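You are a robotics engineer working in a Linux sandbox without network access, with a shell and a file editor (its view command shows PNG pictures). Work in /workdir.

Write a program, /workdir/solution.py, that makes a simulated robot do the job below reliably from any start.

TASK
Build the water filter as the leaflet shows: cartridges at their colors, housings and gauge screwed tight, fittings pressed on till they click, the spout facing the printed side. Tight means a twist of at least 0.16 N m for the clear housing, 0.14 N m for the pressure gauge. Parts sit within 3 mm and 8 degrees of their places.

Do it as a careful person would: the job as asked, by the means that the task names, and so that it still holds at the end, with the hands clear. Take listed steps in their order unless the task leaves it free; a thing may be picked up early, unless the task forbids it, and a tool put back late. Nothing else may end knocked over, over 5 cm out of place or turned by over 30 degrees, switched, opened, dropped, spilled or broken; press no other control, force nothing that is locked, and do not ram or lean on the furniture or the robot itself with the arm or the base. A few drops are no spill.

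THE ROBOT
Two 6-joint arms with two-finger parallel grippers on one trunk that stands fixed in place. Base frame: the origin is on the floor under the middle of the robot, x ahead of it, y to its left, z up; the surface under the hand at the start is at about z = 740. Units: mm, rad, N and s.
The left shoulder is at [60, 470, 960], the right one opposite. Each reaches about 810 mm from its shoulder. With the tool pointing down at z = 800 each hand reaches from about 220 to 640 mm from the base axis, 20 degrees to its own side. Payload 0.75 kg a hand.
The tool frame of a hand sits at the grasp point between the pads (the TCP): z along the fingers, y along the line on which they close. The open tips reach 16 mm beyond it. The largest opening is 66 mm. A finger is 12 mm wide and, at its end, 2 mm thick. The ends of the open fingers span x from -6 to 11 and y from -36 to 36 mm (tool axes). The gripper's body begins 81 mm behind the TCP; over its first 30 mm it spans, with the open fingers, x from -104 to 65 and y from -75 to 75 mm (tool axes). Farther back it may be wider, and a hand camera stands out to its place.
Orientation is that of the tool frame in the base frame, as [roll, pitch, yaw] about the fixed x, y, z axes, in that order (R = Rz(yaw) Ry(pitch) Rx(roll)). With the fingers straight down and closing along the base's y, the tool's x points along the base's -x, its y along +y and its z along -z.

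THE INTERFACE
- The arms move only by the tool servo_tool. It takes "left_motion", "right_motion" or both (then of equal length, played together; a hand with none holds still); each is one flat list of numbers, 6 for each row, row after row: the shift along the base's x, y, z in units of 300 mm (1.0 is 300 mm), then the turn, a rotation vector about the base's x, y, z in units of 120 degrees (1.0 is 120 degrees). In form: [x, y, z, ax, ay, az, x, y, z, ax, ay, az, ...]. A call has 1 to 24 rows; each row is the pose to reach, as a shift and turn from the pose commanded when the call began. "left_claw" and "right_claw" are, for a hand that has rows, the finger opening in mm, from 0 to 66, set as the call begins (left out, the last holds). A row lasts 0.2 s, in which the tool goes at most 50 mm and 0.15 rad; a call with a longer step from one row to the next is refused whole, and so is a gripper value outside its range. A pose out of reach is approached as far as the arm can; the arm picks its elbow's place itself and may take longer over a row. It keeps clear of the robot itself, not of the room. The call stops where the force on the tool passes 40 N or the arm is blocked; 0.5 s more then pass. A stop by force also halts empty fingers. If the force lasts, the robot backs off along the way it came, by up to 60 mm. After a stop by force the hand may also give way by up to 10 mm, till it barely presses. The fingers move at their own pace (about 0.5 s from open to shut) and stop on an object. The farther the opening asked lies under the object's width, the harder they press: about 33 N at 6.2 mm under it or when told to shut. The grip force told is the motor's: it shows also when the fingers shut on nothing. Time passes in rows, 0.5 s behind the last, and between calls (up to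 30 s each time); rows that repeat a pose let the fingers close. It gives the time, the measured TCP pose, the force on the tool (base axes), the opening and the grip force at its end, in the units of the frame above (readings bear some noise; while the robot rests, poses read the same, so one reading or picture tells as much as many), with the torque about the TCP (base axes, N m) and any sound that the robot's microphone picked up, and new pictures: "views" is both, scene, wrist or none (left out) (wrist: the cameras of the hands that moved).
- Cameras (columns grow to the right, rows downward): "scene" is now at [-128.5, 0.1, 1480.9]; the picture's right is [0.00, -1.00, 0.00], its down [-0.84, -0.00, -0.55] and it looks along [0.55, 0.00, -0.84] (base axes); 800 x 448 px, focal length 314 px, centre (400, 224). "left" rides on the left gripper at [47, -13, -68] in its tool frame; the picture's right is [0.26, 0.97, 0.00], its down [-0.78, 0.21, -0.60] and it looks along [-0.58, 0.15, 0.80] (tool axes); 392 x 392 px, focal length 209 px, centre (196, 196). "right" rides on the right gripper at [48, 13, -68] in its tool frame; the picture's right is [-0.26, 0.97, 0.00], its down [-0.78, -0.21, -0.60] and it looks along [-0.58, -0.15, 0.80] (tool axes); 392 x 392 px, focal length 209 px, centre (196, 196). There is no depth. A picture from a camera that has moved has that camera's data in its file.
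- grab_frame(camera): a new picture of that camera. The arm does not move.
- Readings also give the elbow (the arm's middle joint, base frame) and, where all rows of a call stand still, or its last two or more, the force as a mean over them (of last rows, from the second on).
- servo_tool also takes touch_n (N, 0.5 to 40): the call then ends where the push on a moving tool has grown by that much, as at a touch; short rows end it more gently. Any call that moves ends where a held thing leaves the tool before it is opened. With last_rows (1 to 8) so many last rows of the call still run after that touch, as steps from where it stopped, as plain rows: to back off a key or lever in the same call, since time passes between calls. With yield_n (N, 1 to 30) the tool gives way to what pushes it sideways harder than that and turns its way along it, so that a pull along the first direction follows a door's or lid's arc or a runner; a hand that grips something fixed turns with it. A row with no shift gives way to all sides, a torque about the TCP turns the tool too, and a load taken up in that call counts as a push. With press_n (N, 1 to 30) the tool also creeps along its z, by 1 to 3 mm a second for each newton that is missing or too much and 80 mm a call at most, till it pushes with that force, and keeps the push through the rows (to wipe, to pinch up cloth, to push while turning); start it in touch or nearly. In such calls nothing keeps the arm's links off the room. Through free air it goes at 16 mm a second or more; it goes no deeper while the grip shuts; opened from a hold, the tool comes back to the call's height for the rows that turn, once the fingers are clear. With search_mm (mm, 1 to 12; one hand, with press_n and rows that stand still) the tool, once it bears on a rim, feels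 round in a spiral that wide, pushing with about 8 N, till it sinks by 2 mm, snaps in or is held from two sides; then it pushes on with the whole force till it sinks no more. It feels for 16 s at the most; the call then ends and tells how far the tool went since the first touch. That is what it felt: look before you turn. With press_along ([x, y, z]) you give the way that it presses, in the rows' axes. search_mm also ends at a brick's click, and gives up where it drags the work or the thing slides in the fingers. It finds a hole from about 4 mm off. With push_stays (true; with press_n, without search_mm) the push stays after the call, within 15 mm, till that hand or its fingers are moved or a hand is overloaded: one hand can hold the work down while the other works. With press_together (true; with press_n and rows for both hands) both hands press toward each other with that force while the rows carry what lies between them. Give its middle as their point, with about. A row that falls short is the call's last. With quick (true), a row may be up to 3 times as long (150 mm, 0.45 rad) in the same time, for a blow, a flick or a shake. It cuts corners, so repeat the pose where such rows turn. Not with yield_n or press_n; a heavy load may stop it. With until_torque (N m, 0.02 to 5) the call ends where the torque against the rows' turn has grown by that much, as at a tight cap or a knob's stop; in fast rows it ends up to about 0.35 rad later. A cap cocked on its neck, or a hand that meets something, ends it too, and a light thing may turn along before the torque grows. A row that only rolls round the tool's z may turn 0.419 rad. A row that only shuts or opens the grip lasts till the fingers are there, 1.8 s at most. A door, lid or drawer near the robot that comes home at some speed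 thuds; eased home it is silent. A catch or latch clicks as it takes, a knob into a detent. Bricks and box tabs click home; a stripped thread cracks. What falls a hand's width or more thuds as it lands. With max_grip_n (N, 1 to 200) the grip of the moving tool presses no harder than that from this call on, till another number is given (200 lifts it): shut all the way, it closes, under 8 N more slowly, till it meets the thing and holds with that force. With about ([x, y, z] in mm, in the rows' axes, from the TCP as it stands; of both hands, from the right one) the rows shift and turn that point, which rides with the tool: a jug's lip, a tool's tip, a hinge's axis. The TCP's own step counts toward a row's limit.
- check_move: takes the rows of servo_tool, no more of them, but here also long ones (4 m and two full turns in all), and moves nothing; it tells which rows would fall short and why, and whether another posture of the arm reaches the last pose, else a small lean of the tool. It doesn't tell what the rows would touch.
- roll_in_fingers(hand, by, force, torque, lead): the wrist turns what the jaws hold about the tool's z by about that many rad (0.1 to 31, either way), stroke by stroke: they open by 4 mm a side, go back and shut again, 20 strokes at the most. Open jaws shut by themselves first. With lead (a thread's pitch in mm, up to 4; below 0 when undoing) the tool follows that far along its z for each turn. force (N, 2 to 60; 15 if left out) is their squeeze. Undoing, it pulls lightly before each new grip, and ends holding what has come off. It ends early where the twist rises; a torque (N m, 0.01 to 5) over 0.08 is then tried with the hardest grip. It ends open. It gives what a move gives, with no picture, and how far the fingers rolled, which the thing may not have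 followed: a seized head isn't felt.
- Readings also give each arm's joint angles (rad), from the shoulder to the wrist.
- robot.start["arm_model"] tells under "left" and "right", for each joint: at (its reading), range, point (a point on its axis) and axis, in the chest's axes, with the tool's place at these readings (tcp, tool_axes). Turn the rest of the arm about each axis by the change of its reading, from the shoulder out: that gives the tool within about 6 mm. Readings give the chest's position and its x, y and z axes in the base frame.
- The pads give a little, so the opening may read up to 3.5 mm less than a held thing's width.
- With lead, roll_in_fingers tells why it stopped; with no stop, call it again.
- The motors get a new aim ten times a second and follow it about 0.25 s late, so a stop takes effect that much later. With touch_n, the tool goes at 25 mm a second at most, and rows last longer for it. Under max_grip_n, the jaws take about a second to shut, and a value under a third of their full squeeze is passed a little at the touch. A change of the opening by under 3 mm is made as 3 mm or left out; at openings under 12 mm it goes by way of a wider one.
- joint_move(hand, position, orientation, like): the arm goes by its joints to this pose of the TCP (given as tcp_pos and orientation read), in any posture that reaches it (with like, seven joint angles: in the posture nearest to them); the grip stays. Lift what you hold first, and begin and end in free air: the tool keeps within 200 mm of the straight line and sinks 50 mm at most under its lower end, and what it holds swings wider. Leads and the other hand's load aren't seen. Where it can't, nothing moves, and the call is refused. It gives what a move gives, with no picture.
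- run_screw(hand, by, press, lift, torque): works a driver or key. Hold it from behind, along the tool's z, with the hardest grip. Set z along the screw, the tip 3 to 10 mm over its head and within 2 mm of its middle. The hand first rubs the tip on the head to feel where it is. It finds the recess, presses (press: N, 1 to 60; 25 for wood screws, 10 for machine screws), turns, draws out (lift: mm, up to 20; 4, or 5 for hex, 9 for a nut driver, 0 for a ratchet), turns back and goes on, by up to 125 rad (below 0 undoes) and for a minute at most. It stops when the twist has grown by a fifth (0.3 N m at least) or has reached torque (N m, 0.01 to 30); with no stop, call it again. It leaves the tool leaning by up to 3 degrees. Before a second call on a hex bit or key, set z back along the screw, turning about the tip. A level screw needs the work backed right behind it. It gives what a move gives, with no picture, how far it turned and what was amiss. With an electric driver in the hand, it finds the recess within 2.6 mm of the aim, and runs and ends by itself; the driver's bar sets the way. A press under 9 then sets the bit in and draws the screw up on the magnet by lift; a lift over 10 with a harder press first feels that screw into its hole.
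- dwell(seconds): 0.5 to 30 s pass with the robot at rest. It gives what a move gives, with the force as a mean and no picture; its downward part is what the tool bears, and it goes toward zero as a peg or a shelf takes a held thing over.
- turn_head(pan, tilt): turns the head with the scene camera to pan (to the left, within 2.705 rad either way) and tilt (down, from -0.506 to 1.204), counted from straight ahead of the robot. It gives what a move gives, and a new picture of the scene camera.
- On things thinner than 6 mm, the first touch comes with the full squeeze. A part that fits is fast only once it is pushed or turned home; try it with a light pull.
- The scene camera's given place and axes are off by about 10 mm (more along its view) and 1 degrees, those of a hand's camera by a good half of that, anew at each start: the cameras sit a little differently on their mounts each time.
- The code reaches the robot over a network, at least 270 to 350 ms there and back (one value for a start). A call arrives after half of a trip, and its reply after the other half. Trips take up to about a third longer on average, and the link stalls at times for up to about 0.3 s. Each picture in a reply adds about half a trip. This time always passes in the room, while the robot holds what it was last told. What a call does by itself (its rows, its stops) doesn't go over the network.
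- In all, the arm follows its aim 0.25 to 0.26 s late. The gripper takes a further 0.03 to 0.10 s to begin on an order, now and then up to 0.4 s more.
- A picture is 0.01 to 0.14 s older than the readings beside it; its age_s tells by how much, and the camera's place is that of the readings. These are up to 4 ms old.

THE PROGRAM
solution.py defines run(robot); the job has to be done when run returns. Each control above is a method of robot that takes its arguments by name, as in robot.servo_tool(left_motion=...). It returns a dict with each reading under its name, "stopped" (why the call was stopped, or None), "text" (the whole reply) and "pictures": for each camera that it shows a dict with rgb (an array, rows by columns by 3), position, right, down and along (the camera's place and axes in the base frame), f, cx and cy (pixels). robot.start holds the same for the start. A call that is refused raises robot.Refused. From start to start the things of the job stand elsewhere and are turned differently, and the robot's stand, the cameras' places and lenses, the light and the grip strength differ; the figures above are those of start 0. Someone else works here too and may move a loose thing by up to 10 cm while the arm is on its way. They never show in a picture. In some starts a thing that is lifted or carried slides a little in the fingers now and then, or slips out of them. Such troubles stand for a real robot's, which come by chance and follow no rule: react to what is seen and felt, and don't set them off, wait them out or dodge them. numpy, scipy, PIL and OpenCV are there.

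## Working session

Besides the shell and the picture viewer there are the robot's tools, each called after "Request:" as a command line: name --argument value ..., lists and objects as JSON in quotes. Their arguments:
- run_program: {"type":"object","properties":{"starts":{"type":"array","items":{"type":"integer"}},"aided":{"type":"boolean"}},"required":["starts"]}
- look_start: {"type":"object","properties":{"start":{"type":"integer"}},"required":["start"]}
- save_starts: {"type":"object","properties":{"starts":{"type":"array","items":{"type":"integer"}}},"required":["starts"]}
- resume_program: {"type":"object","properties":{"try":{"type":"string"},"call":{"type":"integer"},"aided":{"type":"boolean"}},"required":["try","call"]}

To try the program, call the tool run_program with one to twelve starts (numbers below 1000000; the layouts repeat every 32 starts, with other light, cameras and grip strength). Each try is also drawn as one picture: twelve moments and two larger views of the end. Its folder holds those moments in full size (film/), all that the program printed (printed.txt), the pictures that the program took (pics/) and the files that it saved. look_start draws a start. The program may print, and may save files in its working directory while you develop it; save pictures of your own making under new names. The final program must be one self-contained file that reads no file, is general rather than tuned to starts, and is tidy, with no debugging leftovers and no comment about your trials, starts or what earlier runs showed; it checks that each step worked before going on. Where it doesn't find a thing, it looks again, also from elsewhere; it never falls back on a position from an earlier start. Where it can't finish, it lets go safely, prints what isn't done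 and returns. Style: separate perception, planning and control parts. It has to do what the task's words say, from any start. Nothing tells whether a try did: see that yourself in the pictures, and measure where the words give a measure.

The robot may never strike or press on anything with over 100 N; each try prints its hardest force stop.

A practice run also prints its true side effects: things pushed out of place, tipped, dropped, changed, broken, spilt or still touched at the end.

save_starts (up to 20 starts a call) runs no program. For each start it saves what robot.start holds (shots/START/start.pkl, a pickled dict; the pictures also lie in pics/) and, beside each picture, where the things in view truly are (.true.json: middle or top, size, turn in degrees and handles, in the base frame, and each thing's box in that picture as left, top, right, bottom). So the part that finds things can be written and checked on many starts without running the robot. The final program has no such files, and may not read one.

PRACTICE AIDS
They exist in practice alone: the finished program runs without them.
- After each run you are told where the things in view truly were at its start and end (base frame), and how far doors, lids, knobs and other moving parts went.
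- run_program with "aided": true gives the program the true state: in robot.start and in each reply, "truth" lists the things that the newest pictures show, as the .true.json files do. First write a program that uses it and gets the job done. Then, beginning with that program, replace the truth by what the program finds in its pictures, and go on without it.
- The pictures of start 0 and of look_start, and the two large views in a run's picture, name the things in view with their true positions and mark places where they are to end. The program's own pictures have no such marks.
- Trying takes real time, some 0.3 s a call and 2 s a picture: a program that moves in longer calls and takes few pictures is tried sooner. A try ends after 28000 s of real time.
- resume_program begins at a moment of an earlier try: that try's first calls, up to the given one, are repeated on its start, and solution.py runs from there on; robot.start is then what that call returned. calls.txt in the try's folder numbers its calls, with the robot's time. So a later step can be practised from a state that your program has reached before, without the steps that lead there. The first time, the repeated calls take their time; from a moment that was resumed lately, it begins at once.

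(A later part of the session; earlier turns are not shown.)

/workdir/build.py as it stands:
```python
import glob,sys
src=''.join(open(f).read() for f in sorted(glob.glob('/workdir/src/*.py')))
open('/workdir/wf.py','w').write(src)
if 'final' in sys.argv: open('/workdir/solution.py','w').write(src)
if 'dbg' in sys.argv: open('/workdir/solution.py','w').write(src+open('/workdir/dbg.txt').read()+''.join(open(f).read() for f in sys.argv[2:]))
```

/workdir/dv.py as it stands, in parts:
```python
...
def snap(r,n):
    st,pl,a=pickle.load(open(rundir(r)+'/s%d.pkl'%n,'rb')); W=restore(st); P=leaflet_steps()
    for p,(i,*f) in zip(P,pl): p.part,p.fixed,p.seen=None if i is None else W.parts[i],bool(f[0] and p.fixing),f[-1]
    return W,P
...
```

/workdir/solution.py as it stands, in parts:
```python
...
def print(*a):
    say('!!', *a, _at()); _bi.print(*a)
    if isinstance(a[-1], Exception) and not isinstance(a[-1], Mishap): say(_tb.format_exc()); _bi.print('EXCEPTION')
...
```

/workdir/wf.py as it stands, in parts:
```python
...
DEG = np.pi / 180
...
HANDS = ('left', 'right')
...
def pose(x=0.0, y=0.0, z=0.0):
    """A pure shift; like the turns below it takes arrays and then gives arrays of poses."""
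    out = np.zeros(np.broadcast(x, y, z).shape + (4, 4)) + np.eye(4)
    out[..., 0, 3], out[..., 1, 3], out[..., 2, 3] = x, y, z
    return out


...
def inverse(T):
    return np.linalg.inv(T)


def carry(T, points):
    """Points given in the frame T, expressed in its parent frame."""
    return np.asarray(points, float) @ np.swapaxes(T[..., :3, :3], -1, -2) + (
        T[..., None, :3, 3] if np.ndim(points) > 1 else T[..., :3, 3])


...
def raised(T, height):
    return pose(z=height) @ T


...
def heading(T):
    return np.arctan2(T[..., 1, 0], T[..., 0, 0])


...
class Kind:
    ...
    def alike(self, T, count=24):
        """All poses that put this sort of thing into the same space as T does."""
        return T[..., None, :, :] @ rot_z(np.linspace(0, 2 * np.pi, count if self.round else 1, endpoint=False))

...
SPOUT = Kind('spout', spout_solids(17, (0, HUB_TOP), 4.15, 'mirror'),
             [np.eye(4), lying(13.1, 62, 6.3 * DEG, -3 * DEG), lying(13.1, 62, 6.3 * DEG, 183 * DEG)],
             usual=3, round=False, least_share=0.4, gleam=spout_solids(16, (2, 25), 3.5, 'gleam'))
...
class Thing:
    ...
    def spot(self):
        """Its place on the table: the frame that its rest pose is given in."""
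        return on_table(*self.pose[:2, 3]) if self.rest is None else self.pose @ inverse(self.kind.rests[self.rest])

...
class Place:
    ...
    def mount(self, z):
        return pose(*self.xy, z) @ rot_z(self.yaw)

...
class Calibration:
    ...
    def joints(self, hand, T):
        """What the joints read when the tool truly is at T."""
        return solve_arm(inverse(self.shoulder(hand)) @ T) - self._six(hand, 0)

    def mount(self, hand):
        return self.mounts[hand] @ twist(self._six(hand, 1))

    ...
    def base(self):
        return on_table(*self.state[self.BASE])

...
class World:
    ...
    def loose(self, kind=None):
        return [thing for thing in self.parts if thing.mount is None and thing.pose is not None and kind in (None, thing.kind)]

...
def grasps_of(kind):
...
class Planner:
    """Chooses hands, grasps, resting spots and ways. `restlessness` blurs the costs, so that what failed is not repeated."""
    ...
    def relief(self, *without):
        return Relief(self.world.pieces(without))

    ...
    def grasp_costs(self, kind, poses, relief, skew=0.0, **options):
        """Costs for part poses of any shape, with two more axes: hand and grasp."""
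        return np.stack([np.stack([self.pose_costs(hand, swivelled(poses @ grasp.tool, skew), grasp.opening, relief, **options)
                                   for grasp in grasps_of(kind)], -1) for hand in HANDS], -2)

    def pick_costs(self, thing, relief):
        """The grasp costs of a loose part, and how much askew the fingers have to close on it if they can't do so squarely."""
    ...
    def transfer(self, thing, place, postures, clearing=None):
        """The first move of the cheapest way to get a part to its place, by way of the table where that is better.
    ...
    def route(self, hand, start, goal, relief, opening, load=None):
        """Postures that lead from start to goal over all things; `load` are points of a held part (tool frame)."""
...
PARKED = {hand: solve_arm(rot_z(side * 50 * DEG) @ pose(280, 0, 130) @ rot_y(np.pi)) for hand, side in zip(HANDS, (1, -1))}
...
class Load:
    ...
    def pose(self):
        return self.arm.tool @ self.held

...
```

```bash
cd /workdir; cat src/32_planner.py; cat src/30_space.py
```

```text
MOST_WRIST_BEND = 2.12


@dataclass
class Move:
    """One pick and place. `turn` picks one of the part's poses that are alike; `rest` is None if it goes on the base."""
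    hand: str
    grasp: Grasp
    turn: np.ndarray
    target: np.ndarray
    rest: int
    cost: float


@dataclass
class Clearing:
    """An area that a part is to be put out of, marked by pieces, and the pose that the base is going to have."""
    pieces: list
    base: np.ndarray


def built(base, places):
    """The pieces of a base at this pose that carries the parts of these places."""
    return [(solid, base) for solid in BASE.solids] + [
        (solid, base @ place.mount(place.lodge)) for place in places for solid in place.kind.solids]


class Planner:
    """Chooses hands, grasps, resting spots and ways. `restlessness` blurs the costs, so that what failed is not repeated."""
    REGRASP_COST = 2.5

    def __init__(self, world):
        self.world, self.calibration = world, world.calibration
        self.dice, self.restlessness = np.random.default_rng(0), 0.0

    def relief(self, *without):
        return Relief(self.world.pieces(without))

    def pose_costs(self, hand, T, opening, relief, rise=25.0, lean_weight=1.0):
        """The cost of working with the tool at each pose, which is entered from `rise` above."""
        flat = T.reshape(-1, 4, 4)
        costs = np.where(lean(flat) < 95 * DEG, lean_weight * (lean(flat) / 0.8) ** 2 + (flat[:, 2, 1] / 0.4) ** 2, np.inf)
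        for height, back in ((0, 0), (rise, 0), (4, HOVER)):
            alive = np.flatnonzero(np.isfinite(costs))
            costs[alive] += posture_cost(self.calibration.joints(hand, raised(backed(flat[alive], back), height))) / 3
        alive = np.flatnonzero(np.isfinite(costs))
        costs[alive] += np.array([np.inf, 1.2, 0.5, 0])[relief.room(flat[alive], opening)]
        costs += self.restlessness * (self.dice.random() + self.dice.random(len(costs)))
        return costs.reshape(T.shape[:-2])

    def grasp_costs(self, kind, poses, relief, skew=0.0, **options):
        """Costs for part poses of any shape, with two more axes: hand and grasp."""
        return np.stack([np.stack([self.pose_costs(hand, swivelled(poses @ grasp.tool, skew), grasp.opening, relief, **options)
                                   for grasp in grasps_of(kind)], -1) for hand in HANDS], -2)

    def pick_costs(self, thing, relief):
        """The grasp costs of a loose part, and how much askew the fingers have to close on it if they can't do so squarely."""
        poses = raised(thing.pose, 3.0 * (thing.rest is None)) @ thing.kind.turns
        for skews in ([0.0], [-20 * DEG, 20 * DEG]):
            best = min(((self.grasp_costs(thing.kind, poses, relief, skew), skew) for skew in skews), key=lambda item: item[0].min())
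            if np.isfinite(best[0]).any():
                break
        return best

    def free_spots(self, kind, rest, relief):
        """Spots on the table with room for a part, spread out and at all turns, and the cost of their crowding."""
        outline = carry(kind.rests[rest], kind.vertices).astype(np.float32)
        outline = outline[ConvexHull(outline[:, :2]).vertices]
        outline = np.linspace(outline, np.roll(outline, 1, 0), 4, endpoint=False).reshape(-1, 3)
        outline = outline[np.unique(np.round(outline[:, :2] / 15), axis=0, return_index=True)[1]]
        grid = np.array(list(product(np.arange(250, 680, 15.0), np.arange(-600, 601, 15.0))))
        gaps = cv2.distanceTransform((relief.heights == 0).astype(np.uint8), cv2.DIST_L2, 5) * relief.CELL
        spots, rooms = [], []
        for yaw in np.linspace(0, 2 * np.pi, 18 if len(kind.yaws(kind.rests[rest])) > 1 else 1, endpoint=False):
            points = carry(on_table(*grid.T, yaw), np.vstack([outline, outline / 2]))
            room = gaps[tuple(np.moveaxis(relief.cells(points), -1, 0))].min(1) * self.world.lies_on_table(points, 30).all(1)
            while room.max() > 22:
                x, y = grid[room.argmax()]
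                spots.append(on_table(x, y, yaw))
                rooms.append(room.max())
                room[length(grid - (x, y)) < 0.25 * abs(y) + 35] = 0
        return np.reshape(spots, (-1, 4, 4)), (1 - np.array(rooms) / 70).clip(0)

    def resting_costs(self, kind, rest, relief):
        """Poses to put a part down in (spot, alike) and the costs of holding it there."""
        spots, crowding = self.free_spots(kind, rest, relief)
        states = kind.alike(spots @ kind.rests[rest], 24 if rest == 0 else 4)
        wobble = 8.0 * (kind is SPOUT and rest == 0)
        return states, self.grasp_costs(kind, states, relief) + crowding.reshape(-1, 1, 1, 1) + wobble

    def transfer(self, thing, place, postures, clearing=None):
        """The first move of the cheapest way to get a part to its place, by way of the table where that is better.

        With a clearing, that move has to end on the table, outside of it. A part that has tumbled is set upright first.
        """
        kind, grasps, turns, around = thing.kind, grasps_of(thing.kind), thing.kind.turns, self.relief(thing)
        picks, skew = self.pick_costs(thing, around)
        if np.isinf(picks).all():
            return None
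        for h, hand in enumerate(HANDS):
            q = self.calibration.joints(hand, thing.pose @ turns[:, None] @ np.array([grasp.tool for grasp in grasps]))
            picks[:, h] += 0.05 * np.nan_to_num(np.abs(q - postures[hand])[..., 3:].sum(-1))
        seats = kind.alike((clearing.base if clearing else self.world.base.pose) @ place.mount(place.release))
        inserts = self.grasp_costs(kind, seats, Relief([]) if clearing else around, lean_weight=4.0,
                                   rise=place.entry - place.release + 20)
        inserts[..., [not grasp.final for grasp in grasps]] = np.inf
        usual = thing.rest in range(kind.usual)
        onward, by_table, tables = inserts.min(0), np.full(inserts.shape[1:], np.inf), []
        options = [(onward, seats[inserts.argmin(0)], None)] if usual and not (clearing or skew) else []
        relief = Relief(self.world.pieces([thing]) + clearing.pieces) if clearing else around
        for rest in range(kind.usual if usual else len(kind.rests)):
            if options and min((picks.min(0) + ends).min() for ends, _, _ in options) < (9 if rest else self.REGRASP_COST):
                break
            tables.append(self.resting_costs(kind, rest, relief))
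            for table_rest, (states, costs) in [*enumerate(tables)] * 3:
                if len(states):
                    worth = (costs + (onward if table_rest < kind.usual else by_table)).min((1, 2, 3), keepdims=True)
                    puts = (costs + worth.clip(0, 30 if clearing else np.inf) + self.REGRASP_COST).reshape(-1, *onward.shape)
                    options.append((puts.min(0), states.reshape(-1, 4, 4)[puts.argmin(0)], table_rest))
                    onward, by_table = np.minimum(onward, puts.min(0)), np.minimum(by_table, puts.min(0))
        totals = picks.min(0) + np.reshape([ends for ends, _, _ in options], (-1, *onward.shape))
        for k, h, g in np.argwhere(np.isfinite(totals))[np.argsort(totals[np.isfinite(totals)])[:20]]:
            _, targets, rest = options[k]
            hand, tool = HANDS[h], grasps[g].tool
            turn = inverse(thing.pose) @ swivelled(thing.pose @ turns[picks[:, h, g].argmin()] @ tool, skew) @ inverse(tool)
            over = raised(targets[h, g], 20 if rest is not None else place.entry - place.release + 15)
            if self.route(hand, *self.calibration.joints(hand, np.array([thing.pose @ turn, over]) @ tool), around,
                          grasps[g].width, carry(inverse(tool), kind.skin)) is not None:
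                return Move(hand, grasps[g], turn, targets[h, g], rest, totals[k, h, g])
        return None

    def refuge(self, hand, start, thing, held, opening):
        """Where a hand can put down the part that it holds: its pose there and its rest; None if nowhere."""
        kind, relief, options = thing.kind, self.relief(thing), []
        for rest, resting in enumerate(kind.rests):
            spots, crowding = self.free_spots(kind, rest, relief)
            states = kind.alike(spots @ resting)
            costs = self.pose_costs(hand, states @ inverse(held), opening, relief) + crowding[:, None]
            costs += 10 * (rest >= kind.usual)
            options += [(costs[k], states[k], rest) for k in zip(*np.nonzero(np.isfinite(costs)))]
        for _, target, rest in sorted(options, key=lambda item: item[0])[:20]:
            goal = self.calibration.joints(hand, raised(target, 20) @ inverse(held))
            if self.route(hand, start, goal, relief, opening, carry(held, kind.skin)) is not None:
                return target, rest
        return None

    def can_take(self, thing, relief):
        return np.isfinite(self.pick_costs(thing, relief)[0]).any()

    def hemmed_in(self, base, places):
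        """The loose parts that the base, standing at this pose, would keep the hands from when their turn comes."""
        last = {place.kind: k for k, place in enumerate(places)}
        return [thing for thing in self.world.loose() if length(thing.pose[:2, 3] - base[:2, 3]) < 380
                and not self.can_take(thing, Relief(self.world.leaflet.pieces + built(base, places[:last[thing.kind]])))]

    def obstacle(self, thing):
        """A loose part whose removal would let a hand get at the thing, or help to; None if there is none."""
        near = sorted((other for other in self.world.loose() if other is not thing),
                      key=lambda other: length(other.pose[:2, 3] - thing.pose[:2, 3]))[:6]
        for count in range(1, len(near) + 1):
            if self.can_take(thing, self.relief(thing, *near[:count])):
                return near[count - 1]
        return None

    def best_way(self, ways, opening, relief, **options):
        """Of ways (each a series of tool poses) the one that suits best: the hand and the way's number, or None."""
        costs = np.array([self.pose_costs(hand, ways, opening, relief, **options).sum(1) for hand in HANDS])
        h, k = np.unravel_index(costs.argmin(), costs.shape)
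        return (HANDS[h], k) if np.isfinite(costs[h, k]) else None

    def swivelling(self, place):
        """The hand and grasp to turn the spout on its port, its pose on the base, and the turn that there is room for."""
        grasps = [replace(grasp, tool=rot_z(offset * DEG) @ grasp.tool)
                  for grasp in grasps_of(SPOUT) if grasp.final for offset in (-5, 0, 5)]
        mount, tools = place.seat @ rot_z(-place.turn_left), np.array([[grasp.tool] for grasp in grasps])
        for most in np.array([30, 12, 6, 3]) * DEG:
            turn = np.clip(place.turn_left, -most, most)
            found = self.best_way(self.world.base.pose @ mount @ rot_z(np.array([0, turn])) @ tools,
                                  grasps[0].opening, self.relief(place.part))
            if found is not None:
                return found[0], grasps[found[1]], mount, turn
        return None

    def screwing(self, head, opening, relief):
        """The hand, and the range of its last joint, to turn a part whose head is at this point (tool straight down)."""
        best = (0, None)
        for hand in HANDS:
            q = np.tile(self.calibration.joints(hand, pose(*head) @ rot_y(np.pi)), (31, 1))
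            q[:, 5] = np.linspace(-150, 150, 31) * DEG
            if np.isfinite(posture_cost(q[15])):
                free = relief.room(self.calibration.tool(hand, q), opening) > 0
                edges = np.flatnonzero(np.diff(np.r_[0, free, 0])).reshape(-1, 2)
                for first, end in edges[np.diff(edges)[:, 0] > 6]:
                    best = max(best, (end - first + 10 / (1 + posture_cost(q[15])), (hand, q[first, 5], q[end - 1, 5])),
                               key=lambda item: item[0])
        return best[1]

    # ---- ways

    def lifted(self, hand, q, height, radius):
        """Postures from q straight up by `height`, drawn in where the arm would get too stretched, then to `radius`."""
        T, shoulder = self.calibration.tool(hand, q), self.calibration.shoulder(hand)[:3, 3]
        wrist = T[:3, 3] - HAND_LENGTH * T[:3, 2] - shoulder
        rises = np.r_[np.arange(12, min(height, 40), 12), np.arange(45, height, 30), height]
        radii = np.minimum(length(wrist[:2]), np.sqrt(max(597, length(wrist)) ** 2 - (wrist[2] + rises) ** 2))
        rises, radii = np.r_[rises, height], np.r_[radii, min(radii[-1], radius)]
        shifts = np.outer(radii / length(wrist[:2]) - 1, wrist[:2])
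        way = np.vstack([q, self.calibration.joints(hand, pose(*shifts.T, rises) @ T)])
        way[:, 4] = way[:, 4].clip(None, max(q[4], MOST_WRIST_BEND))
        return way

    def route(self, hand, start, goal, relief, opening, load=None):
        """Postures that lead from start to goal over all things; `load` are points of a held part (tool frame)."""
        points = np.vstack([finger_points(round(opening)), BODY_POINTS] + ([] if load is None else [load]))
        lowest = [carry(self.calibration.tool(hand, q), points)[:, 2].min() for q in (start, goal)]
        far = length(forward(start)[:2, 3] - forward(goal)[:2, 3]) > 150
        heights = np.roll(np.arange(30, 280, 30), -3 * far)
        for margin, radius, cruise in product((25, 12), (600, 430, 300), TABLE_Z + heights):
            up, down = (self.lifted(hand, q, max(cruise - z, 0), radius) for q, z in zip((start, goal), lowest))
            across = np.linspace(up[-1], down[-1], 30)
            if not ((across > JOINT_LOW) & (across < JOINT_HIGH)).all() or np.vstack([up, down])[:, 4].min() < 0.25:
                continue
            ends = np.vstack([np.r_[np.linspace(way[-2], way[-1], 8), way[way[:, 4] == MOST_WRIST_BEND]] for way in (up, down)])
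            if (relief.clear(carry(self.calibration.tool(hand, across), points), margin, margin).all()
                    and relief.clear(carry(self.calibration.tool(hand, ends), points), margin / 2).all()):
                way = np.vstack([up, up[-1:], down[-1:], down[::-1]])
                return way[np.r_[True, length(np.diff(way, axis=0)) > 1e-4]][1:]
        return None

    def lookout(self, hand, work, thing):
        """A posture near the working pose from which the hand's camera sees the thing well, from above."""
        best, mount, relief = (-np.inf, None), self.calibration.mount(hand), self.relief()
        points = carry(thing.pose, thing.kind.skin)
        top = max(points[:, 2].max(), TABLE_Z + thing.kind.height * (thing.doubt >= UNCONFIRMED))
        for swing, back, rise in product((0, 25, 50), (55, 90, 130), (0, 25, 50, 90)):
            T = raised(backed(work @ rot_y(-swing * DEG), back), rise)
            q = self.calibration.joints(hand, T)
            seen, sight = carry(inverse(T @ mount), points), points.mean(0) - (T @ mount)[:3, 3]
            above = carry(T, finger_points(MAX_OPENING))[:, 2].min() > top + 12
< truncated lines 242-258 >
...t(q) < 1.5) & (sight[:, 2] < -0.65) & relief.clear(points, 40, 165)]

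    def outlooks(self, point, distance, slant=0.0, count=1):
        """Hands and postures that see a point from different sides, about that far off and that much from the vertical."""
        relief = self.relief()
        options = [(hand, q) for hand in HANDS for q in self.viewpoints(hand, point, relief, (0.8 * distance, 1.6 * distance))]
        if not options:
            return []
        rays = np.array([self.calibration.camera(hand, q)[:3, 3] for hand, q in options]) - point
        sights = rays / length(rays)[:, None]
        hidden = ~relief.clear(point + sights[:, None, None] * np.arange(15, 200, 5)[:, None, None], 4)
        costs = (np.abs(np.arccos(sights[:, 2]) - slant) + np.abs(length(rays) / distance - 1) + hidden.sum(1) / 5
                 + [length(SHOULDER[hand][:3, 3] - point) / 1000 for hand, _ in options]
                 + self.restlessness * self.dice.random(len(options)) / 2)
        chosen = []
        for _ in range(count):
            k = costs.argmin()
            chosen.append(options[k])
            costs += 3 * (1 - length(sights - sights[k]) / 0.8).clip(0)
        return chosen

    def calibration_postures(self, hand, relief, count):
        """Views of the base that together tell most about the arm's errors."""
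        candidates = self.viewpoints(hand, carry(self.calibration.base, (0, 0, PLATE_TOP)), relief)[:120]
        weights = [self.calibration.sensitivity(lambda: self.calibration.camera(hand, q)) / np.repeat((0.5, 0.003), 3)[:, None]
                   for q in candidates]
        covariance, chosen = np.diag(Calibration.PRIOR ** 2), []
        for _ in range(min(count, len(candidates))):
            k = np.argmax([np.linalg.det(np.eye(6) + A @ covariance @ A.T) for A in weights])
            A = weights[k]
            covariance = covariance - covariance @ A.T @ np.linalg.solve(np.eye(6) + A @ covariance @ A.T, A @ covariance)
            chosen.append(candidates[k])
        return sorted(chosen, key=lambda q: q[5])

    # ---- where the base should stand

    def base_costs(self, bases, places):
        """How hard the open steps would be with the base at each of these poses."""
        total = np.zeros(len(bases))
        for place in places:
            at = carry(bases, (*place.xy, 0))
            total += ((290 - at[:, 0]).clip(0) / 20) ** 2
            total += ((110 - np.abs(carry(inverse(self.world.leaflet.pose), at)[:, 0])).clip(0) / 40) ** 2
            if place.kind is SPOUT:
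                tools = [rot_z(turn * DEG) @ grasp.tool for grasp in grasps_of(SPOUT) for turn in (-8, 0, 8)
                         if grasp.final and grasp.tool[1, 2] < 0 and abs(grasp.tool[0, 2]) < 0.01]
                poses, relief = bases[:, None] @ place.mount(place.release) @ tools, Relief(self.world.leaflet.pieces)
                total += 2 * np.min([self.pose_costs(hand, poses, 56, relief, 40, 0) for hand in HANDS], (0, 2)).clip(0, 25)
                continue
            sources = [thing.pose[:2, 3] for thing in self.world.loose(place.kind)]
            upright = 520 if place.kind is HOUSING else 545
            limit = upright + {HOUSING: 42, GAUGE: 25}.get(place.kind, 130)
            costs = []
            for hand in HANDS:
                shoulder = SHOULDER[hand][:2, 3]
                reach = length(at[:, :2] - shoulder)
                relay = np.mean([np.clip((length(source - shoulder) - 580) / 60, 0, 2.5) for source in sources] or [0])
                costs.append(((reach - upright + 15).clip(0) / 60) ** 2 + relay * (1 if place.kind.usual == 1 else 0.4)
                             + (reach > limit) * (15 + (reach - limit) / 10))
            total += np.min(costs, 0)
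        corners = carry(bases, [(x, y, 0) for x in (-150, 150) for y in (-68, 68)])
        return np.where((self.world.lies_on_table(corners, 12) & (corners[..., 0] > 215)).all(1), total, 1e4)

    def base_drags(self, places):
        """Ways to drag the base to a better place: (poses on the way, parts that are in the way), best first."""
        base, shifts = self.calibration.base, np.arange(-260, 261, 20.0)
        steps = np.array(list(product(shifts, shifts, np.arange(-120, 121, 10) * DEG)))
        pivot = carry(base, (*POSTS[1], 0))

        def dragged(step):
            return pose(*pivot) @ pose(step[..., 0], step[..., 1]) @ rot_z(step[..., 2]) @ pose(*-pivot) @ base

        gains = min(self.base_costs(base[None], places)[0], 300) - self.base_costs(dragged(steps), places) - (
            3 + length(steps[:, :2]) / 100 + 1.5 * np.abs(steps[:, 2]))
        things = self.world.loose() + [self.world.leaflet]
        skins = [carry(thing.pose, thing.kind.skin) for thing in things]
        skins = [skin[skin[:, 2] < skin[:, 2].min() + 80][:, :3] for skin in skins]
        skins = [skin[np.unique(np.round(skin[:, :2] / 10), axis=0, return_index=True)[1]] for skin in skins]
        firsts = np.cumsum([0] + [len(skin) for skin in skins[:-1]])
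        points = np.vstack(skins)
        needed = np.minimum(base_gaps(base[None], points)[0] - 3, 18)
        ranked = []
        for k in np.argsort(-gains)[:2500]:
            if gains[k] <= max([0] + sorted(item[0] for item in ranked)[-40:-39]):
                break
            way = dragged(steps[k] * np.linspace(0, 1, 9)[:, None])
            hit = np.add.reduceat((base_gaps(way, points) < needed).any(0), firsts) > 0
            blockers = [thing for thing, flag in zip(things, hit) if flag]
            if not hit[-1] and gains[k] > 3 * len(blockers):
                ranked.append((gains[k] - 3 * len(blockers), way, blockers))
        return [item[1:] for item in sorted(ranked, key=lambda item: -item[0])[:40]]

    def base_grasp(self, way, without):
        """The hand and grasp to drag the base along these poses, or None."""
        grasps = grasps_of(BASE)
        tools = np.array([grasp.tool for grasp in grasps])
        here, around = self.relief(*without), self.relief(self.world.base, *without)
        costs = np.array([self.pose_costs(hand, way[0] @ tools, MAX_OPENING, here) for hand in HANDS])
        costs += np.abs(carry(tools, PAD)[:, 0]) / 40
        for h, hand in enumerate(HANDS):
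            alive = np.flatnonzero(np.isfinite(costs[h]))
            poses = way[::2, None] @ tools[alive]
            q = np.nan_to_num(self.calibration.joints(hand, poses))
            costs[h, alive] += self.pose_costs(hand, poses, MAX_OPENING, around).mean(0) + 6 * (1.05 - q[..., 2].min(0)).clip(0)
            costs[h, alive[(np.abs(np.diff(q, axis=0)) > 1).any((0, 2))]] = np.inf
        h, g = np.unravel_index(costs.argmin(), costs.shape)
        return (HANDS[h], grasps[g]) if np.isfinite(costs[h, g]) else None


def base_gaps(bases, points):
    """Distances of points from the base plate, for each of its poses."""
    beyond = np.abs(carry(inverse(bases), points)[..., :2]) - (150, 68)
    return length(beyond.clip(0)) + beyond.max(-1).clip(None, 0)


# ======================================================================================== planning

HOVER = 40.0
CLEAR_OF_PLATFORM = 197.0
CLEAR_OF_ARCH = range(-105, 106, 15)
BODY_POINTS = surface_points(HAND_BODY, 20)
APPROACH_POINTS = surface_points(HAND_BODY + [solid.moved(pose(z=-HOVER)) for solid in HAND_BODY], 22)
ROBOT_BULK = [(box((-300, 190), (-700, 700), (765, 838), 'mask'), np.eye(4))] + [
    (drum(105, -130, 60, 'mask'), SHOULDER[hand]) for hand in HANDS]


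@cache
def finger_points(opening):
    tips, roots = finger_solids(opening)[:2], finger_solids(opening)[2:]
    return np.vstack([tips[0].vertices[:4], tips[1].vertices[:4], surface_points(tips, 8), surface_points(roots, 16)])


class Relief:
    """Height map of everything that the hands must keep off."""
    CELL, CORNER, SHAPE = 2.0, np.array([-100.0, -950.0]), (650, 950)

    def __init__(self, pieces):
        self.heights = np.zeros(self.SHAPE, np.float32)
        self._grown = {}
        for solid, T in [*pieces, *ROBOT_BULK]:
            cells = self.cells(carry(T, solid.vertices))
            low = cells.min(0)
            inside = np.zeros(cells.max(0) - low + 1, np.uint8)
            cv2.fillConvexPoly(inside, cv2.convexHull((cells - low)[:, ::-1].astype(np.int32)), 1)
            cells = np.argwhere(inside) + low
            planes = solid.planes @ inverse(T)
            roofs = planes[planes[:, 2] > 0.25]
            tops = (-(roofs[:, 3] + (cells * self.CELL + self.CORNER) @ roofs[:, :2].T) / roofs[:, 2]).min(1)
            np.maximum.at(self.heights, tuple(cells.T), tops)

    def cells(self, points):
        return np.rint((points[..., :2] - self.CORNER) / self.CELL).astype(np.int32).clip(0, np.subtract(self.SHAPE, 1))

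    def grown(self, margin):
        if margin not in self._grown:
            disc = cv2.getStructuringElement(cv2.MORPH_ELLIPSE, (2 * int(margin / self.CELL) + 1,) * 2)
            self._grown[margin] = cv2.dilate(self.heights, disc) + min(margin, 25)
        return self._grown[margin]

    def clear(self, points, margin, floor=0.0):
        """Whether all points (last but one axis) keep the margin from things, and `floor` from the table.

        Slanted fingertips fit into the gap between the table and the robot's platform.
        """
        cells, x, z = self.cells(points), points[..., 0], points[..., 2]
        in_gap = (x < CLEAR_OF_PLATFORM) & (z < 762 + 2 * (x - 181).clip(0))
        return (z > np.maximum(self.grown(margin)[cells[..., 0], cells[..., 1]] * ~in_gap, TABLE_Z + floor)).all(-1)

    def room(self, T, opening):
        """For each tool pose: 0 if the hand would touch on its way in, 1 if it just fits, up to 3 if it has plenty of room."""
        grades = np.zeros(len(T), int)
        for first in range(0, len(T), 500):
            batch = T[first:first + 500].astype(np.float32)
            fingers, body = carry(batch, finger_points(round(opening))), carry(batch, APPROACH_POINTS)
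            fits = self.clear(fingers, 2.5, 1.2) & self.clear(body, 8, 6)
            grades[first:first + 500] = fits * (1 + self.clear(fingers, 8) * 1 + self.clear(body, 22, 14))
        return grades


def posture_cost(q):
    """How poorly the arm works in these postures; infinite beyond its limits and near its singular ones."""
    shoulder, elbow, wrist = q[..., 1], q[..., 2], q[..., 4]
    usable = ((q > JOINT_LOW + 0.1) & (q < JOINT_HIGH - (0.1, 0.025, 0.35, 0.1, 0.1, 0.1))).all(-1) & (elbow > 0.48) & (wrist > 0.33)
    cost = (3 * (0.95 - elbow).clip(0) ** 2 + 2 * (0.7 - wrist).clip(0) ** 2 + (wrist - 1.7).clip(0)
            + 15 * (shoulder - 1.1).clip(0) + 0.2 * q[..., 3] ** 2 + 0.02 * q[..., 5] ** 2)
    return np.where(usable, cost, np.inf)


def lean(T):
    """The angle between the fingers and straight down."""
    return np.arccos((-T[..., 2, 2]).clip(-1, 1))


def swivelled(T, angle):
    """Tool poses turned about the vertical through their pads."""
    pads = pose(*np.moveaxis(carry(T, PAD), -1, 0))
    return pads @ rot_z(angle) @ inverse(pads) @ T if angle else T


@dataclass(eq=False)
class Grasp:
    """A way to hold a part: the tool's pose in the part's frame, and whether it serves to put the part in place."""
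    tool: np.ndarray
    width: float
    opening: float
    force: float
    final: bool


def spares_hand(kind, tool):
    """Whether the part stays clear of the hand's body when the tool is at this pose in the part's frame."""
    points = np.c_[carry(inverse(tool), kind.skin), np.ones(len(kind.skin))]
    return all((points @ solid.planes.T).max(1).min() > 5 for solid in HAND_BODY)


def pinches(kind, site, width, tilts, final=(-20, 45), floor=None, force=200.0, spare=8.0):
    """Grasps that close along the y axis of `site` and tilt about it. `floor` is a surface under the fingertips."""
    grasps = []
    for tilt in tilts:
        reach = 5.4 * np.cos(tilt * DEG) + 4.9 * abs(np.sin(tilt * DEG))
        rise = 0 if floor is None else max(0, floor + 1.8 + reach - site[2, 3])
        tool = site @ pose(z=rise) @ rot_y(np.pi - tilt * DEG) @ pose(*-PAD)
        if spares_hand(kind, tool):
            grasps.append(Grasp(tool, width, min(width + 2 * spare, MAX_OPENING), force,
                                final is not None and final[0] <= tilt <= final[1]))
    return grasps


@cache
def grasps_of(kind):
    upright, any_tilt, sides = (-50, -45, -40, -35, *range(-30, 61, 10)), range(-170, 181, 10), (0, np.pi)
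    if kind is SEAL:
        return (pinches(kind, pose(z=5), 30, upright, floor=0, force=5)
                + pinches(kind, pose(z=4), 30, [tilt for tilt in any_tilt if 60 < abs(tilt) < 150], None, force=5))
    if kind is CAP:
        return pinches(kind, pose(z=13), 22, upright, floor=9) + pinches(kind, pose(z=3.5), 47, any_tilt, None)
    if kind is HOUSING:
        return (pinches(kind, pose(z=119), 57.6, any_tilt, (-5, 25))
                + [grasp for z in (92, 62, 32, 9) for grasp in pinches(kind, pose(z=z), 56.5, any_tilt, None)])
    if kind is BASE:
        return [grasp for post in POSTS for turn in np.arange(0, 360, 15) * DEG
                for grasp in pinches(kind, pose(*post, 35) @ rot_z(turn), 46, range(0, 51, 10), floor=PLATE_TOP + 1.5)]
    if kind is ELBOW:
        return [grasp for side in sides for grasp in
                pinches(kind, pose(z=20.7) @ rot_z(side), 21.2, upright)
                + pinches(kind, pose(z=14.8) @ rot_x(side + np.pi / 2), 29.7, any_tilt, None)
                + [grasp for roll in (-9 * DEG, 9 * DEG) for grasp in
                   pinches(kind, rot_z(roll) @ pose(8.6, 0, 20.7) @ rot_z(side + np.pi / 2), 38.4, any_tilt, None)]]
    if kind is SPOUT:
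        tilts = [sign * tilt for sign in (-1, 1) for tilt in (45, 50, 55, 70, 85, 100, 115)]
        return [grasp for turn in CLEAR_OF_ARCH for grasp in
                pinches(kind, pose(z=16) @ rot_z(turn * DEG), 34, tilts if abs(turn) >= 75 else (45, 50), (40, 55), spare=11)]
    high, low, width = {GAUGE: (26, 8, 19.4), RED_CAP: (12, 7, 20), KNOB: (14, 8, 31.6)}.get(kind, (72, 45, 39.6))
    return (pinches(kind, pose(z=high), 2 * kind.radius, sorted({*upright, *any_tilt}))
            + pinches(kind, pose(z=low), width, [tilt for tilt in any_tilt if abs(tilt) > 35], None))


@cache
def pushes_of(kind):
    """Tool poses (part's frame) to push a fitting down with the fingertips, and the opening to come in with.

    Leaning fingers push with their rear corners; on the spout's hub they stand on both sides of the tube.
    """
    top, opening, behind = (HUB_TOP + 1, 24.0, 3.0) if kind is SPOUT else (kind.height, 0.0, 0.0)
    tools = [pose(z=top) @ rot_z(turn * DEG) @ pose(-behind) @ rot_y(np.pi - tilt * DEG) @ pose(*-FINGERTIP) @ pose(-4.9 * (tilt > 0))
             for turn in (CLEAR_OF_ARCH if kind is SPOUT else range(0, 360, 15)) for tilt in (0, 10, 20, 30, 45, 50, 55)]
    return np.array([tool for tool in tools if spares_hand(kind, tool)]), opening
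```

```bash
cd /workdir; cat dv.py; cat sim.py
```

```text
import os,pickle,glob,time,sys
os.system('python3 /workdir/build.py')
from wf import *
np.set_printoptions(precision=2,suppress=True,linewidth=170)
def data(s): return pickle.load(open(glob.glob(f'/workdir/runs/02[34]_start{s}/log.pkl')[0],'rb'))
def campose(p): return frame(np.array([p['right'],p['down'],p['along']]).T,p['position'])
def tr(L,name): return [t for t in L[2]['o']['truth'] if t['name']==name]
def draw(view,items,z=2,rot=False,txt=''):
    "items: (solids,T,others)"
    im=cv2.resize(view.image[:,:,::-1].clip(0,255).astype(np.uint8),None,fx=z,fy=z,interpolation=cv2.INTER_CUBIC)
    for solids,T,oth in items:
        P,px,n,st=view.outline(solids,T,oth)
        if not len(P): continue
        d,c=view.edge_offsets(px,n,st,2.5)
        for p,g in zip(px,(abs(d)<1)&(c>.2)): cv2.circle(im,tuple(int(round(v)) for v in (p+.5)*z-.5),1 if z>1.4 else 0,(0,255,0) if g else (0,0,255),-1)
    if rot: im=im[::-1,::-1].copy()
    cv2.putText(im,txt,(4,14),0,.45,(0,255,255)); return im
def sheet(ims,cols,out='/workdir/v/a.png'):
    ims=list(ims)
    while len(ims)%cols: ims.append(np.zeros_like(ims[0]))
    cv2.imwrite(out,np.vstack([np.hstack(ims[i:i+cols]) for i in range(0,len(ims),cols)]))
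def getcal(s):
    cal=Calibration.__new__(Calibration); cal.state,cal.covariance,cal.mounts=pickle.load(open('/workdir/cals.pkl','rb'))[s]; return cal
def sview(cal,L):
    p=L[2]['o']['pictures']['scene']; v=View(p,cal.scene_camera(p))
    v.wood=np.median(v.colours[v.mask([(box((350,700),(-450,450),(739,740),'wood'),np.eye(4))])],0); return v
def restore(st):
    W=World.__new__(World); c=W.calibration=Calibration.__new__(Calibration); c.state,c.covariance,c.mounts=st['cal']
    W.table=Thing(TABLE,st['table']); W.leaflet=Thing(LEAFLET,st['leaflet']); W.base=Thing(BASE,st['base']); W.refuted=[]; W.wood=st['wood']; W.tumbled=st.get('tumbled',False)
    W.parts=[Thing(k,*p) for k,p in zip(PARTS,st['parts'])]; return W
def rundir(r): return glob.glob('/workdir/runs/%s'%(r if '_' in str(r) else '%03d_*'%int(r)))[0]
def pic(r,n):
    o,st=pickle.load(open(rundir(r)+'/p%03d.pkl'%n,'rb')); W=restore(st); return W,W.view(o,list(o['pictures'])[0]),o
def snap(r,n):
    st,pl,a=pickle.load(open(rundir(r)+'/s%d.pkl'%n,'rb')); W=restore(st); P=leaflet_steps()
    for p,(i,*f) in zip(P,pl): p.part,p.fixed,p.seen=None if i is None else W.parts[i],bool(f[0] and p.fixing),f[-1]
    return W,P
def park(h): return PARKED[h]

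def wrapped(angle): return (angle + np.pi) % (2 * np.pi) - np.pi
def crop(v,items,centre,half=40,z=5,txt=''):
    im=draw(v,items,z); p=((v.pixel(np.asarray(centre,float))+.5)*z).astype(int); h=half*z
    im=cv2.copyMakeBorder(im,h,h,h,h,0); p=p.clip(0,np.array(im.shape[1::-1])-2*h)
    c=im[p[1]:p[1]+2*h,p[0]:p[0]+2*h].copy()
    if v.size[0]<500: c=c[::-1,::-1].copy()
    cv2.putText(c,txt,(2,12),0,.42,(0,255,255)); return c
def truths(o,kind): return [t for t in o['truth'] if t['name']=={'blue cap':'blue centering cap','spout':'chrome spout'}.get(kind.name,kind.name)]
from dv import *
import json
from types import SimpleNamespace as NS
LAY=pickle.load(open('layouts.pkl','rb'))
def fill(W,s):
    if s==13: [t for t in W.parts if t.kind is SPOUT][0].pose=None
    T=[t for f in glob.glob(f'runs/03*_start{s}/p00*.pkl') for t in pickle.load(open(f,'rb'))[0].get('truth',[])]
    if s==13: T=[t for l in data(13)[2:] for t in l['o']['truth']]
    for th in W.missing():
        for t in truths({'truth':T},th.kind):
            if all(o.pose is None or length(o.spot[:2,3]-t['centre'][:2])>25 for o in W.parts):
                th.rest=int(th.kind.usual>1); th.pose=on_table(*t['centre'][:2],t['yaw']*DEG)@th.kind.rests[th.rest]; th.doubt=3; break
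class Sim(Job):
    def __init__(s,W):
        s.world=W; s.planner=Planner(W); s.places=leaflet_steps(); s.link=NS(clicked=False); s.log=[]; s.n=0
        s.arms={h:NS(hand=h,q=PARKED[h],width=66) for h in HANDS}
        for a in s.arms.values(): a.follow=lambda way,claw=None,a=a: setattr(a,'q',way[-1])
    def posture(s,h,T):
        q=s.world.calibration.joints(h,T)
        if not ((q>JOINT_LOW)&(q<JOINT_HIGH)).all(): raise Mishap('reach')
        return q
    def survey(s): return True
    def take_stock(s): s.recover()
    def recover(s):
        for a in s.arms.values():
            try: s.park(a)
            except Mishap: s.log.append('NOPARK'); a.q=PARKED[a.hand]
    def park(s,a):
        if not s.is_parked(a): s.travel(a,PARKED[a.hand])
    def scout(s,t,m):
        q=s.planner.lookout(m.hand,t.pose@m.turn@m.grasp.tool,t)
        if q is None: s.log.append('nolook:'+t.kind.name)
        else: s.travel(s.use(m.hand),q,66)
    def pick(s,t,m):
        a=s.use(m.hand); T=t.pose@m.turn@m.grasp.tool
        s.travel(a,s.posture(m.hand,raised(backed(T,HOVER),4)),m.grasp.opening); a.q=s.posture(m.hand,T); a.width=m.grasp.width; s.n+=1
        s.log.append('%s:%s%.0f>%s'%(t.kind.name.split()[-1][:4],m.hand[0],m.cost,m.rest)); return Load(a,t,m.grasp,inverse(m.grasp.tool))
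    def put_down(s,l,T,rest):
        a=l.arm; s.travel(a,s.posture(a.hand,raised(l.tool_for(T),20)),load=l); l.thing.pose,l.thing.rest=T,rest
        sp=l.thing.spot; l.thing.pose=on_table(*sp[:2,3],heading(sp))@l.thing.kind.rests[rest]; a.q=s.posture(a.hand,backed(l.tool_for(T),HOVER)); a.width=l.grasp.opening
    def insert(s,l,p,turn):
        a=l.arm; s.travel(a,s.posture(a.hand,raised(l.tool_for(s.opening_of(p)@turn),15)),load=l)
        p.part,l.thing.mount=l.thing,p.seat; s.world.move_base(0,0); a.width=l.grasp.opening
        a.q=s.posture(a.hand,backed(l.tool_for(s.world.base.pose@p.mount(p.release)@turn),HOVER))
    def get_rid_of(s,l): pass
    def draw_out(s,l): pass
    def drag(s,way,h,g): s.world.move_base(0,0,way[-1]); s.log.append('drag')
    def verify(s,p):
        p.seen=True
        if len(s.planner.outlooks(carry(p.part.pose,p.kind.middle),200,35*DEG,2))<2: s.log.append('NOVIEW')
    def press_with_fingertips(s,p):
        tools,op=pushes_of(p.kind); p.fixed=True
        if s.planner.best_way(p.part.pose@tools[:,None],op,s.planner.relief(p.part),lean_weight=3.0) is None: s.log.append('NOPUSH')
    def true_up(s,p):
        p.fixed=True
        for e in (-6,6):
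            p.part.mount=p.seat@rot_z(e*DEG); f=s.planner.swivelling(p)
            s.log.append('NOTRUE' if f is None else 'q2=%.0f/%.0f'%(s.posture(f[0],s.world.base.pose@f[2]@f[1].tool)[1]/DEG,f[3]/DEG))
    def screw(s,p):
        h,op=SCREW_GRIPS[p.kind]; f=s.planner.screwing(carry(s.world.base.pose,(*p.xy,h)),op,s.planner.relief(p.part))
        if f is None: raise Mishap('no screw')
        p.fixed=True; p.part.mount=p.seat; s.world.move_base(0,0); s.log.append('s%d'%((f[2]-f[1])/DEG))
def world(n):
    W=restore(pickle.loads(pickle.dumps(LAY[n]))); fill(W,n); return W
if __name__=='__main__':
    for n in map(int,sys.argv[1:]):
        t0=time.time(); W=world(n); print('==',n,[t.kind.name for t in W.missing()]); j=Sim(W); j.run(); print('  ',j.n,' '.join(j.log),'%.0fs'%(time.time()-t0),flush=True)
```

```bash
cd /workdir; cat > t87.py <<'E'
from dv import *
W,P=snap('045_start73',1633); pl=Planner(W); place=P[-1]; th=W.loose(SPOUT)[0]
print(th.spot[:2,3],heading(th.spot)/DEG, W.base.pose[:2,3],heading(W.base.pose)/DEG)
kind=SPOUT; around=pl.relief(th); G=grasps_of(kind)
picks,skew=pl.pick_costs(th,around)
seats=kind.alike(W.base.pose@place.mount(place.release))
ins=pl.grasp_costs(kind,seats,around,lean_weight=4.0,rise=place.entry-place.release+20); ins[...,[not g.final for g in G]]=np.inf
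print(picks.shape,ins.shape)
for h in range(2):
  for g in range(len(G)):
    if np.isfinite(ins[:,h,g]).any(): print(HANDS[h],g,'ins',ins[:,h,g].min(),'pick',picks[:,h,g].min())
m=pl.transfer(th,place,PARKED); print(m.hand,m.cost,m.rest,m.target[:2,3],heading(m.target@inverse(kind.rests[1]))/DEG)
th.pose=m.target
picks,skew=pl.pick_costs(th,around)
for h in range(2):
  for g in range(len(G)):
    if np.isfinite(ins[:,h,g]).any() and np.isfinite(picks[:,h,g]).any(): 
        tool=G[g].tool; over=raised(seats[0],place.entry-place.release+15)
        r=pl.route(HANDS[h],*W.calibration.joints(HANDS[h],np.array([th.pose,over])@tool),around,G[g].width,carry(inverse(tool),kind.skin))
        print('at target',HANDS[h],g,'ins',ins[:,h,g].min(),'pick',picks[:,h,g].min(),'route',r is not None, W.calibration.joints(HANDS[h],np.array([th.pose,over])@tool)/DEG)
m=pl.transfer(th,place,PARKED); print(m.hand,m.cost,m.rest,m.target[:2,3])
E
python3 t87.py
```

```text
[ 369.79 -164.  ] -80.1086756530321 [386.13 119.62] 91.28515646894911
(1, 2, 102) (1, 2, 102)
left 7 ins 4.1411333151223495 pick inf
left 8 ins 5.080391085950887 pick inf
left 9 ins 6.112422231931071 pick inf
left 21 ins 4.224824175121596 pick inf
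left 22 ins 5.184852450487912 pick inf
left 23 ins 6.234050649423778 pick inf
left 35 ins 5.575409426667242 pick inf
left 36 ins 5.368496617565613 pick inf
left 37 ins 6.444705348881916 pick inf
left 12.018536580374082 1 [427.79 500.39] 40.00000000000001
at target left 9 ins 6.112422231931071 pick 2.082478467879913 route True [[ 19.88  49.36  83.48 -27.33  84.41   0.58]
 [ -8.94  36.12 104.75 -62.41  66.08 139.96]]
at target left 23 ins 6.234050649423778 pick 0.8530034416717299 route True [[ 15.24  50.95  77.98 -17.98  88.8  -13.47]
 [ -9.23  31.1  115.85 -76.1   55.47 142.78]]
at target left 37 ins 6.444705348881916 pick 1.700261047728977 route True [[ 10.8   54.69  70.76  -9.55  96.18 -25.82]
 [-11.57  26.84 125.64 -94.9   46.24 148.91]]
left 7.1196572478064715 None [427.34 244.58]
```

View /workdir/runs/045_start73/film.png

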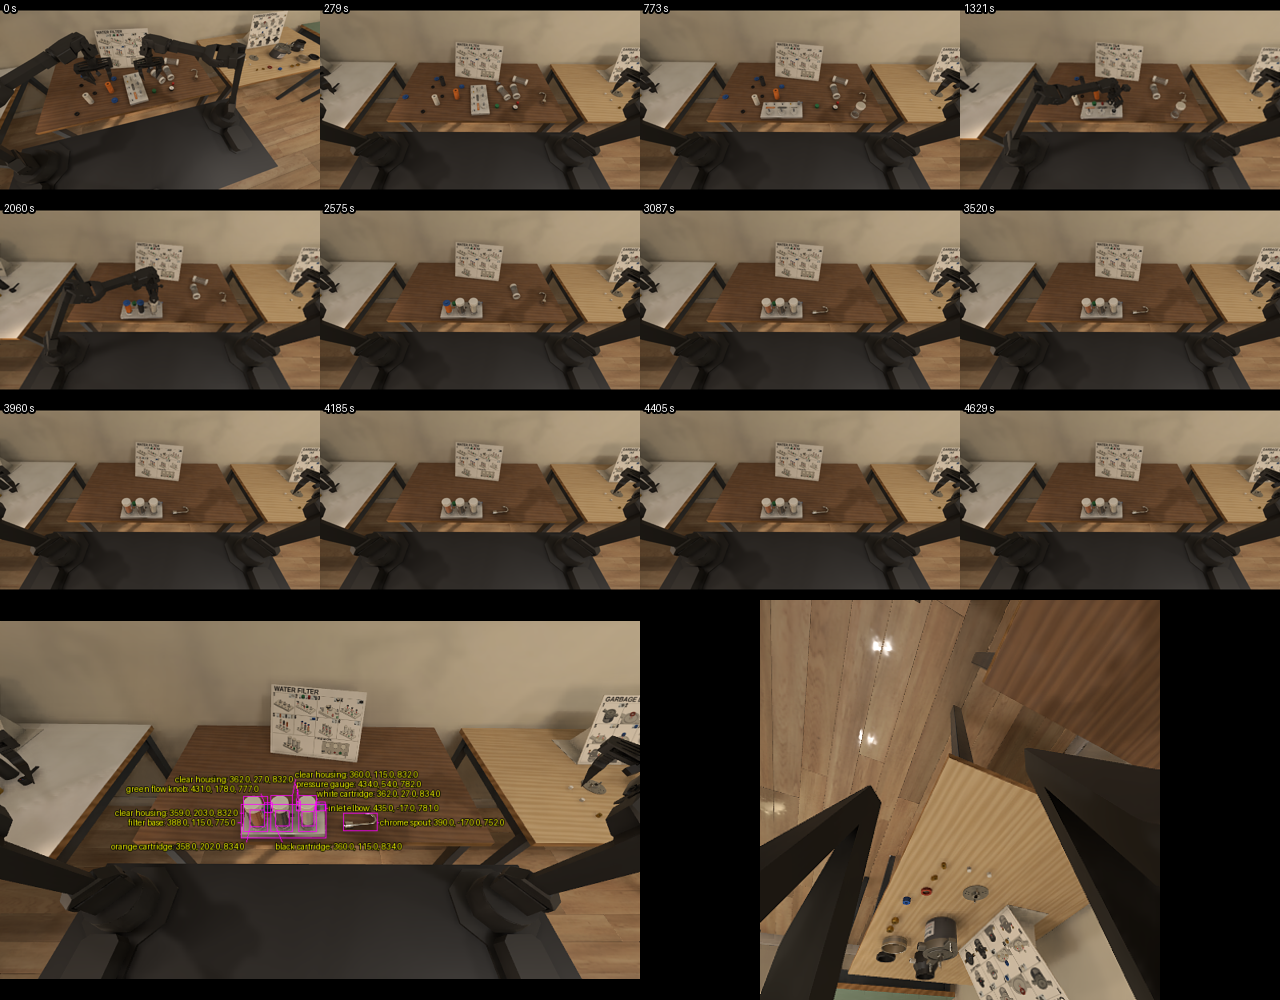

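```bash
cd /workdir; grep -n 'black\|STEP\|!!' runs/045_start81/t.txt | cut -c1-200 | awk 'NR<200' | grep -v 'STEP .* part' | head -70
```

```text
19:    refine p19 black cartridge r25 FAIL share 0.00 n0 [ 638.7 -506.1] rest 0 notruth
20:    discover p19 [('black cartridge', [660.0, -518.0]), ('blue cap', None)]
21:    refine p20 black cartridge r25 FAIL share 0.00 n0 [ 660.  -518.2] rest 0 notruth
22:    discover p20 [('black cartridge', [660.0, -518.0]), ('blue cap', None)]
23:    refine p21 black cartridge r25 FAIL share 0.00 n0 [ 660.  -518.2] rest 0 notruth
24:    discover p21 [('black cartridge', [660.0, -518.0]), ('blue cap', None)]
25:    refine p22 black cartridge r25 FAIL share 0.00 n0 [ 660.  -518.2] rest 0 notruth
26:    discover p22 [('black cartridge', [660.0, -518.0]), ('blue cap', None)]
27:    refine p23 black cartridge r25 FAIL share 0.00 n0 [ 660.  -518.2] rest 0 notruth
28:    discover p23 [('black cartridge', [660.0, -518.0]), ('blue cap', None)]
29:    refine p24 black cartridge r25 FAIL share 0.00 n0 [ 660.  -518.2] rest 0 notruth
30:    discover p24 [('black cartridge', [660.0, -518.0]), ('blue cap', None)]
31:    refine p25 black cartridge r25 FAIL share 0.00 n0 [ 660.  -518.2] rest 0 notruth
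32:    discover p25 [('black cartridge', [660.0, -518.0]), ('blue cap', None)]
33:    refine p26 black cartridge r25 FAIL share 0.00 n0 [ 660.  -518.2] rest 0 notruth
34:    discover p26 [('black cartridge', [660.0, -518.0]), ('blue cap', None)]
35:    refine p27 black cartridge r25 FAIL share 0.00 n0 [ 660.  -518.2] rest 0 notruth
36:    discover p27 [('black cartridge', [660.0, -518.0]), ('blue cap', None)]
37:    refine p28 black cartridge r25 FAIL share 0.00 n0 [ 660.  -518.2] rest 0 notruth
38:    discover p28 [('black cartridge', [660.0, -518.0]), ('blue cap', None)]
39:    discover p29 [('black cartridge', None), ('blue cap', None), ('green flow knob', None), ('red port cap', None), ('rubber seal', [650.0, 434.0])]
41:    discover p31 [('black cartridge', None), ('blue cap', None), ('green flow knob', None), ('red port cap', None)]
42:    discover p32 [('black cartridge', None), ('blue cap', None), ('green flow knob', None), ('red port cap', [328.0, -151.0])]
44:    discover p34 [('black cartridge', None), ('blue cap', None), ('green flow knob', None)]
45:    discover p35 [('black cartridge', [786.0, -529.0]), ('blue cap', None), ('green flow knob', None)]
46:    refine p36 black cartridge r25 FAIL share 0.31 n22 [ 786.5 -529.3] rest 0 notruth
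47:    discover p37 [('black cartridge', None), ('blue cap', None), ('green flow knob', None)]
48:    discover p38 [('black cartridge', [265.0, -68.0]), ('blue cap', None), ('green flow knob', None)]
49:    refine p39 black cartridge r25 FAIL share 0.04 n2 [264.8 -68.5] rest 0 notruth
50:    discover p40 [('black cartridge', None), ('blue cap', None), ('green flow knob', [429.0, -363.0])]
52:  STOCK missing ['black cartridge', 'blue cap'] [118 p41 394s]
59:    discover p43 [('black cartridge', [660.0, -521.0]), ('blue cap', None)]
60:    refine p45 black cartridge r25 FAIL share 0.00 n0 [ 660.1 -520.8] rest 1 notruth
61:    askew p45 black cartridge share 0.00 n0 
62:    identify black cartridge False 1 [159 p45 491s]
63:    discover p45 [('black cartridge', [639.0, -506.0]), ('blue cap', None)]
64:    refine p47 black cartridge r25 FAIL share 0.00 n0 [ 638.7 -506.5] rest 0 notruth
65:    askew p47 black cartridge share 0.37 n49 [ 681.3 -515.8  799.1] notruth
66:    identify black cartridge False 0 [165 p47 508s]
67:    discover p47 [('black cartridge', [678.0, -532.0]), ('blue cap', None)]
68:    refine p49 black cartridge r25 FAIL share 0.00 n0 [ 677.8 -531.9] rest 1 notruth
69:    askew p49 black cartridge share 0.00 n0 
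70:    identify black cartridge False 1 [170 p49 530s]
71:    discover p49 [('black cartridge', [678.0, -532.0]), ('blue cap', None)]
72:    refine p51 black cartridge r25 FAIL share 0.00 n0 [ 677.8 -531.9] rest 1 notruth
73:    askew p51 black cartridge share 0.00 n0 
74:    identify black cartridge False 1 [176 p51 551s]
75:    discover p51 [('black cartridge', [678.0, -532.0]), ('blue cap', None)]
76:    discover p52 [('black cartridge', None), ('blue cap', None)]
77:    discover p53 [('black cartridge', None), ('blue cap', None)]
78:    discover p54 [('black cartridge', None), ('blue cap', None)]
79:    discover p55 [('black cartridge', None), ('blue cap', None)]
80:    discover p56 [('black cartridge', [808.0, -551.0]), ('blue cap', None)]
81:    refine p58 black cartridge r25 FAIL share 0.18 n13 [ 808.3 -551.3] rest 1 notruth
82:    askew p58 black cartridge share 0.00 n0 
83:    identify black cartridge False 1 [197 p58 619s]
84:    discover p59 [('black cartridge', None), ('blue cap', None)]
85:    discover p60 [('black cartridge', None), ('blue cap', None)]
86:    discover p61 [('black cartridge', None), ('blue cap', None)]
89:    askew p63 black cartridge share 0.40 n58 [347.6 182.  769.6] notruth
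90:    identify black cartridge False 1 [213 p63 678s]
95:    askew p65 black cartridge share 0.00 n0 
96:    identify black cartridge False 1 [217 p65 687s]
101:    askew p67 black cartridge share 0.00 n0 
102:    identify black cartridge False 1 [221 p67 695s]
105:  STOCK missing ['black cartridge', 'blue cap'] [221 p67 696s]
106:STEP inlet elbow    [221 p67 701s]
108:    discover p68 [('black cartridge', [672.0, -528.0]), ('blue cap', None)]
109:    refine p70 black cartridge r25 FAIL share 0.01 n1 [ 671.7 -528.3] rest 1 notruth
110:    askew p70 black cartridge share 0.00 n0 
```

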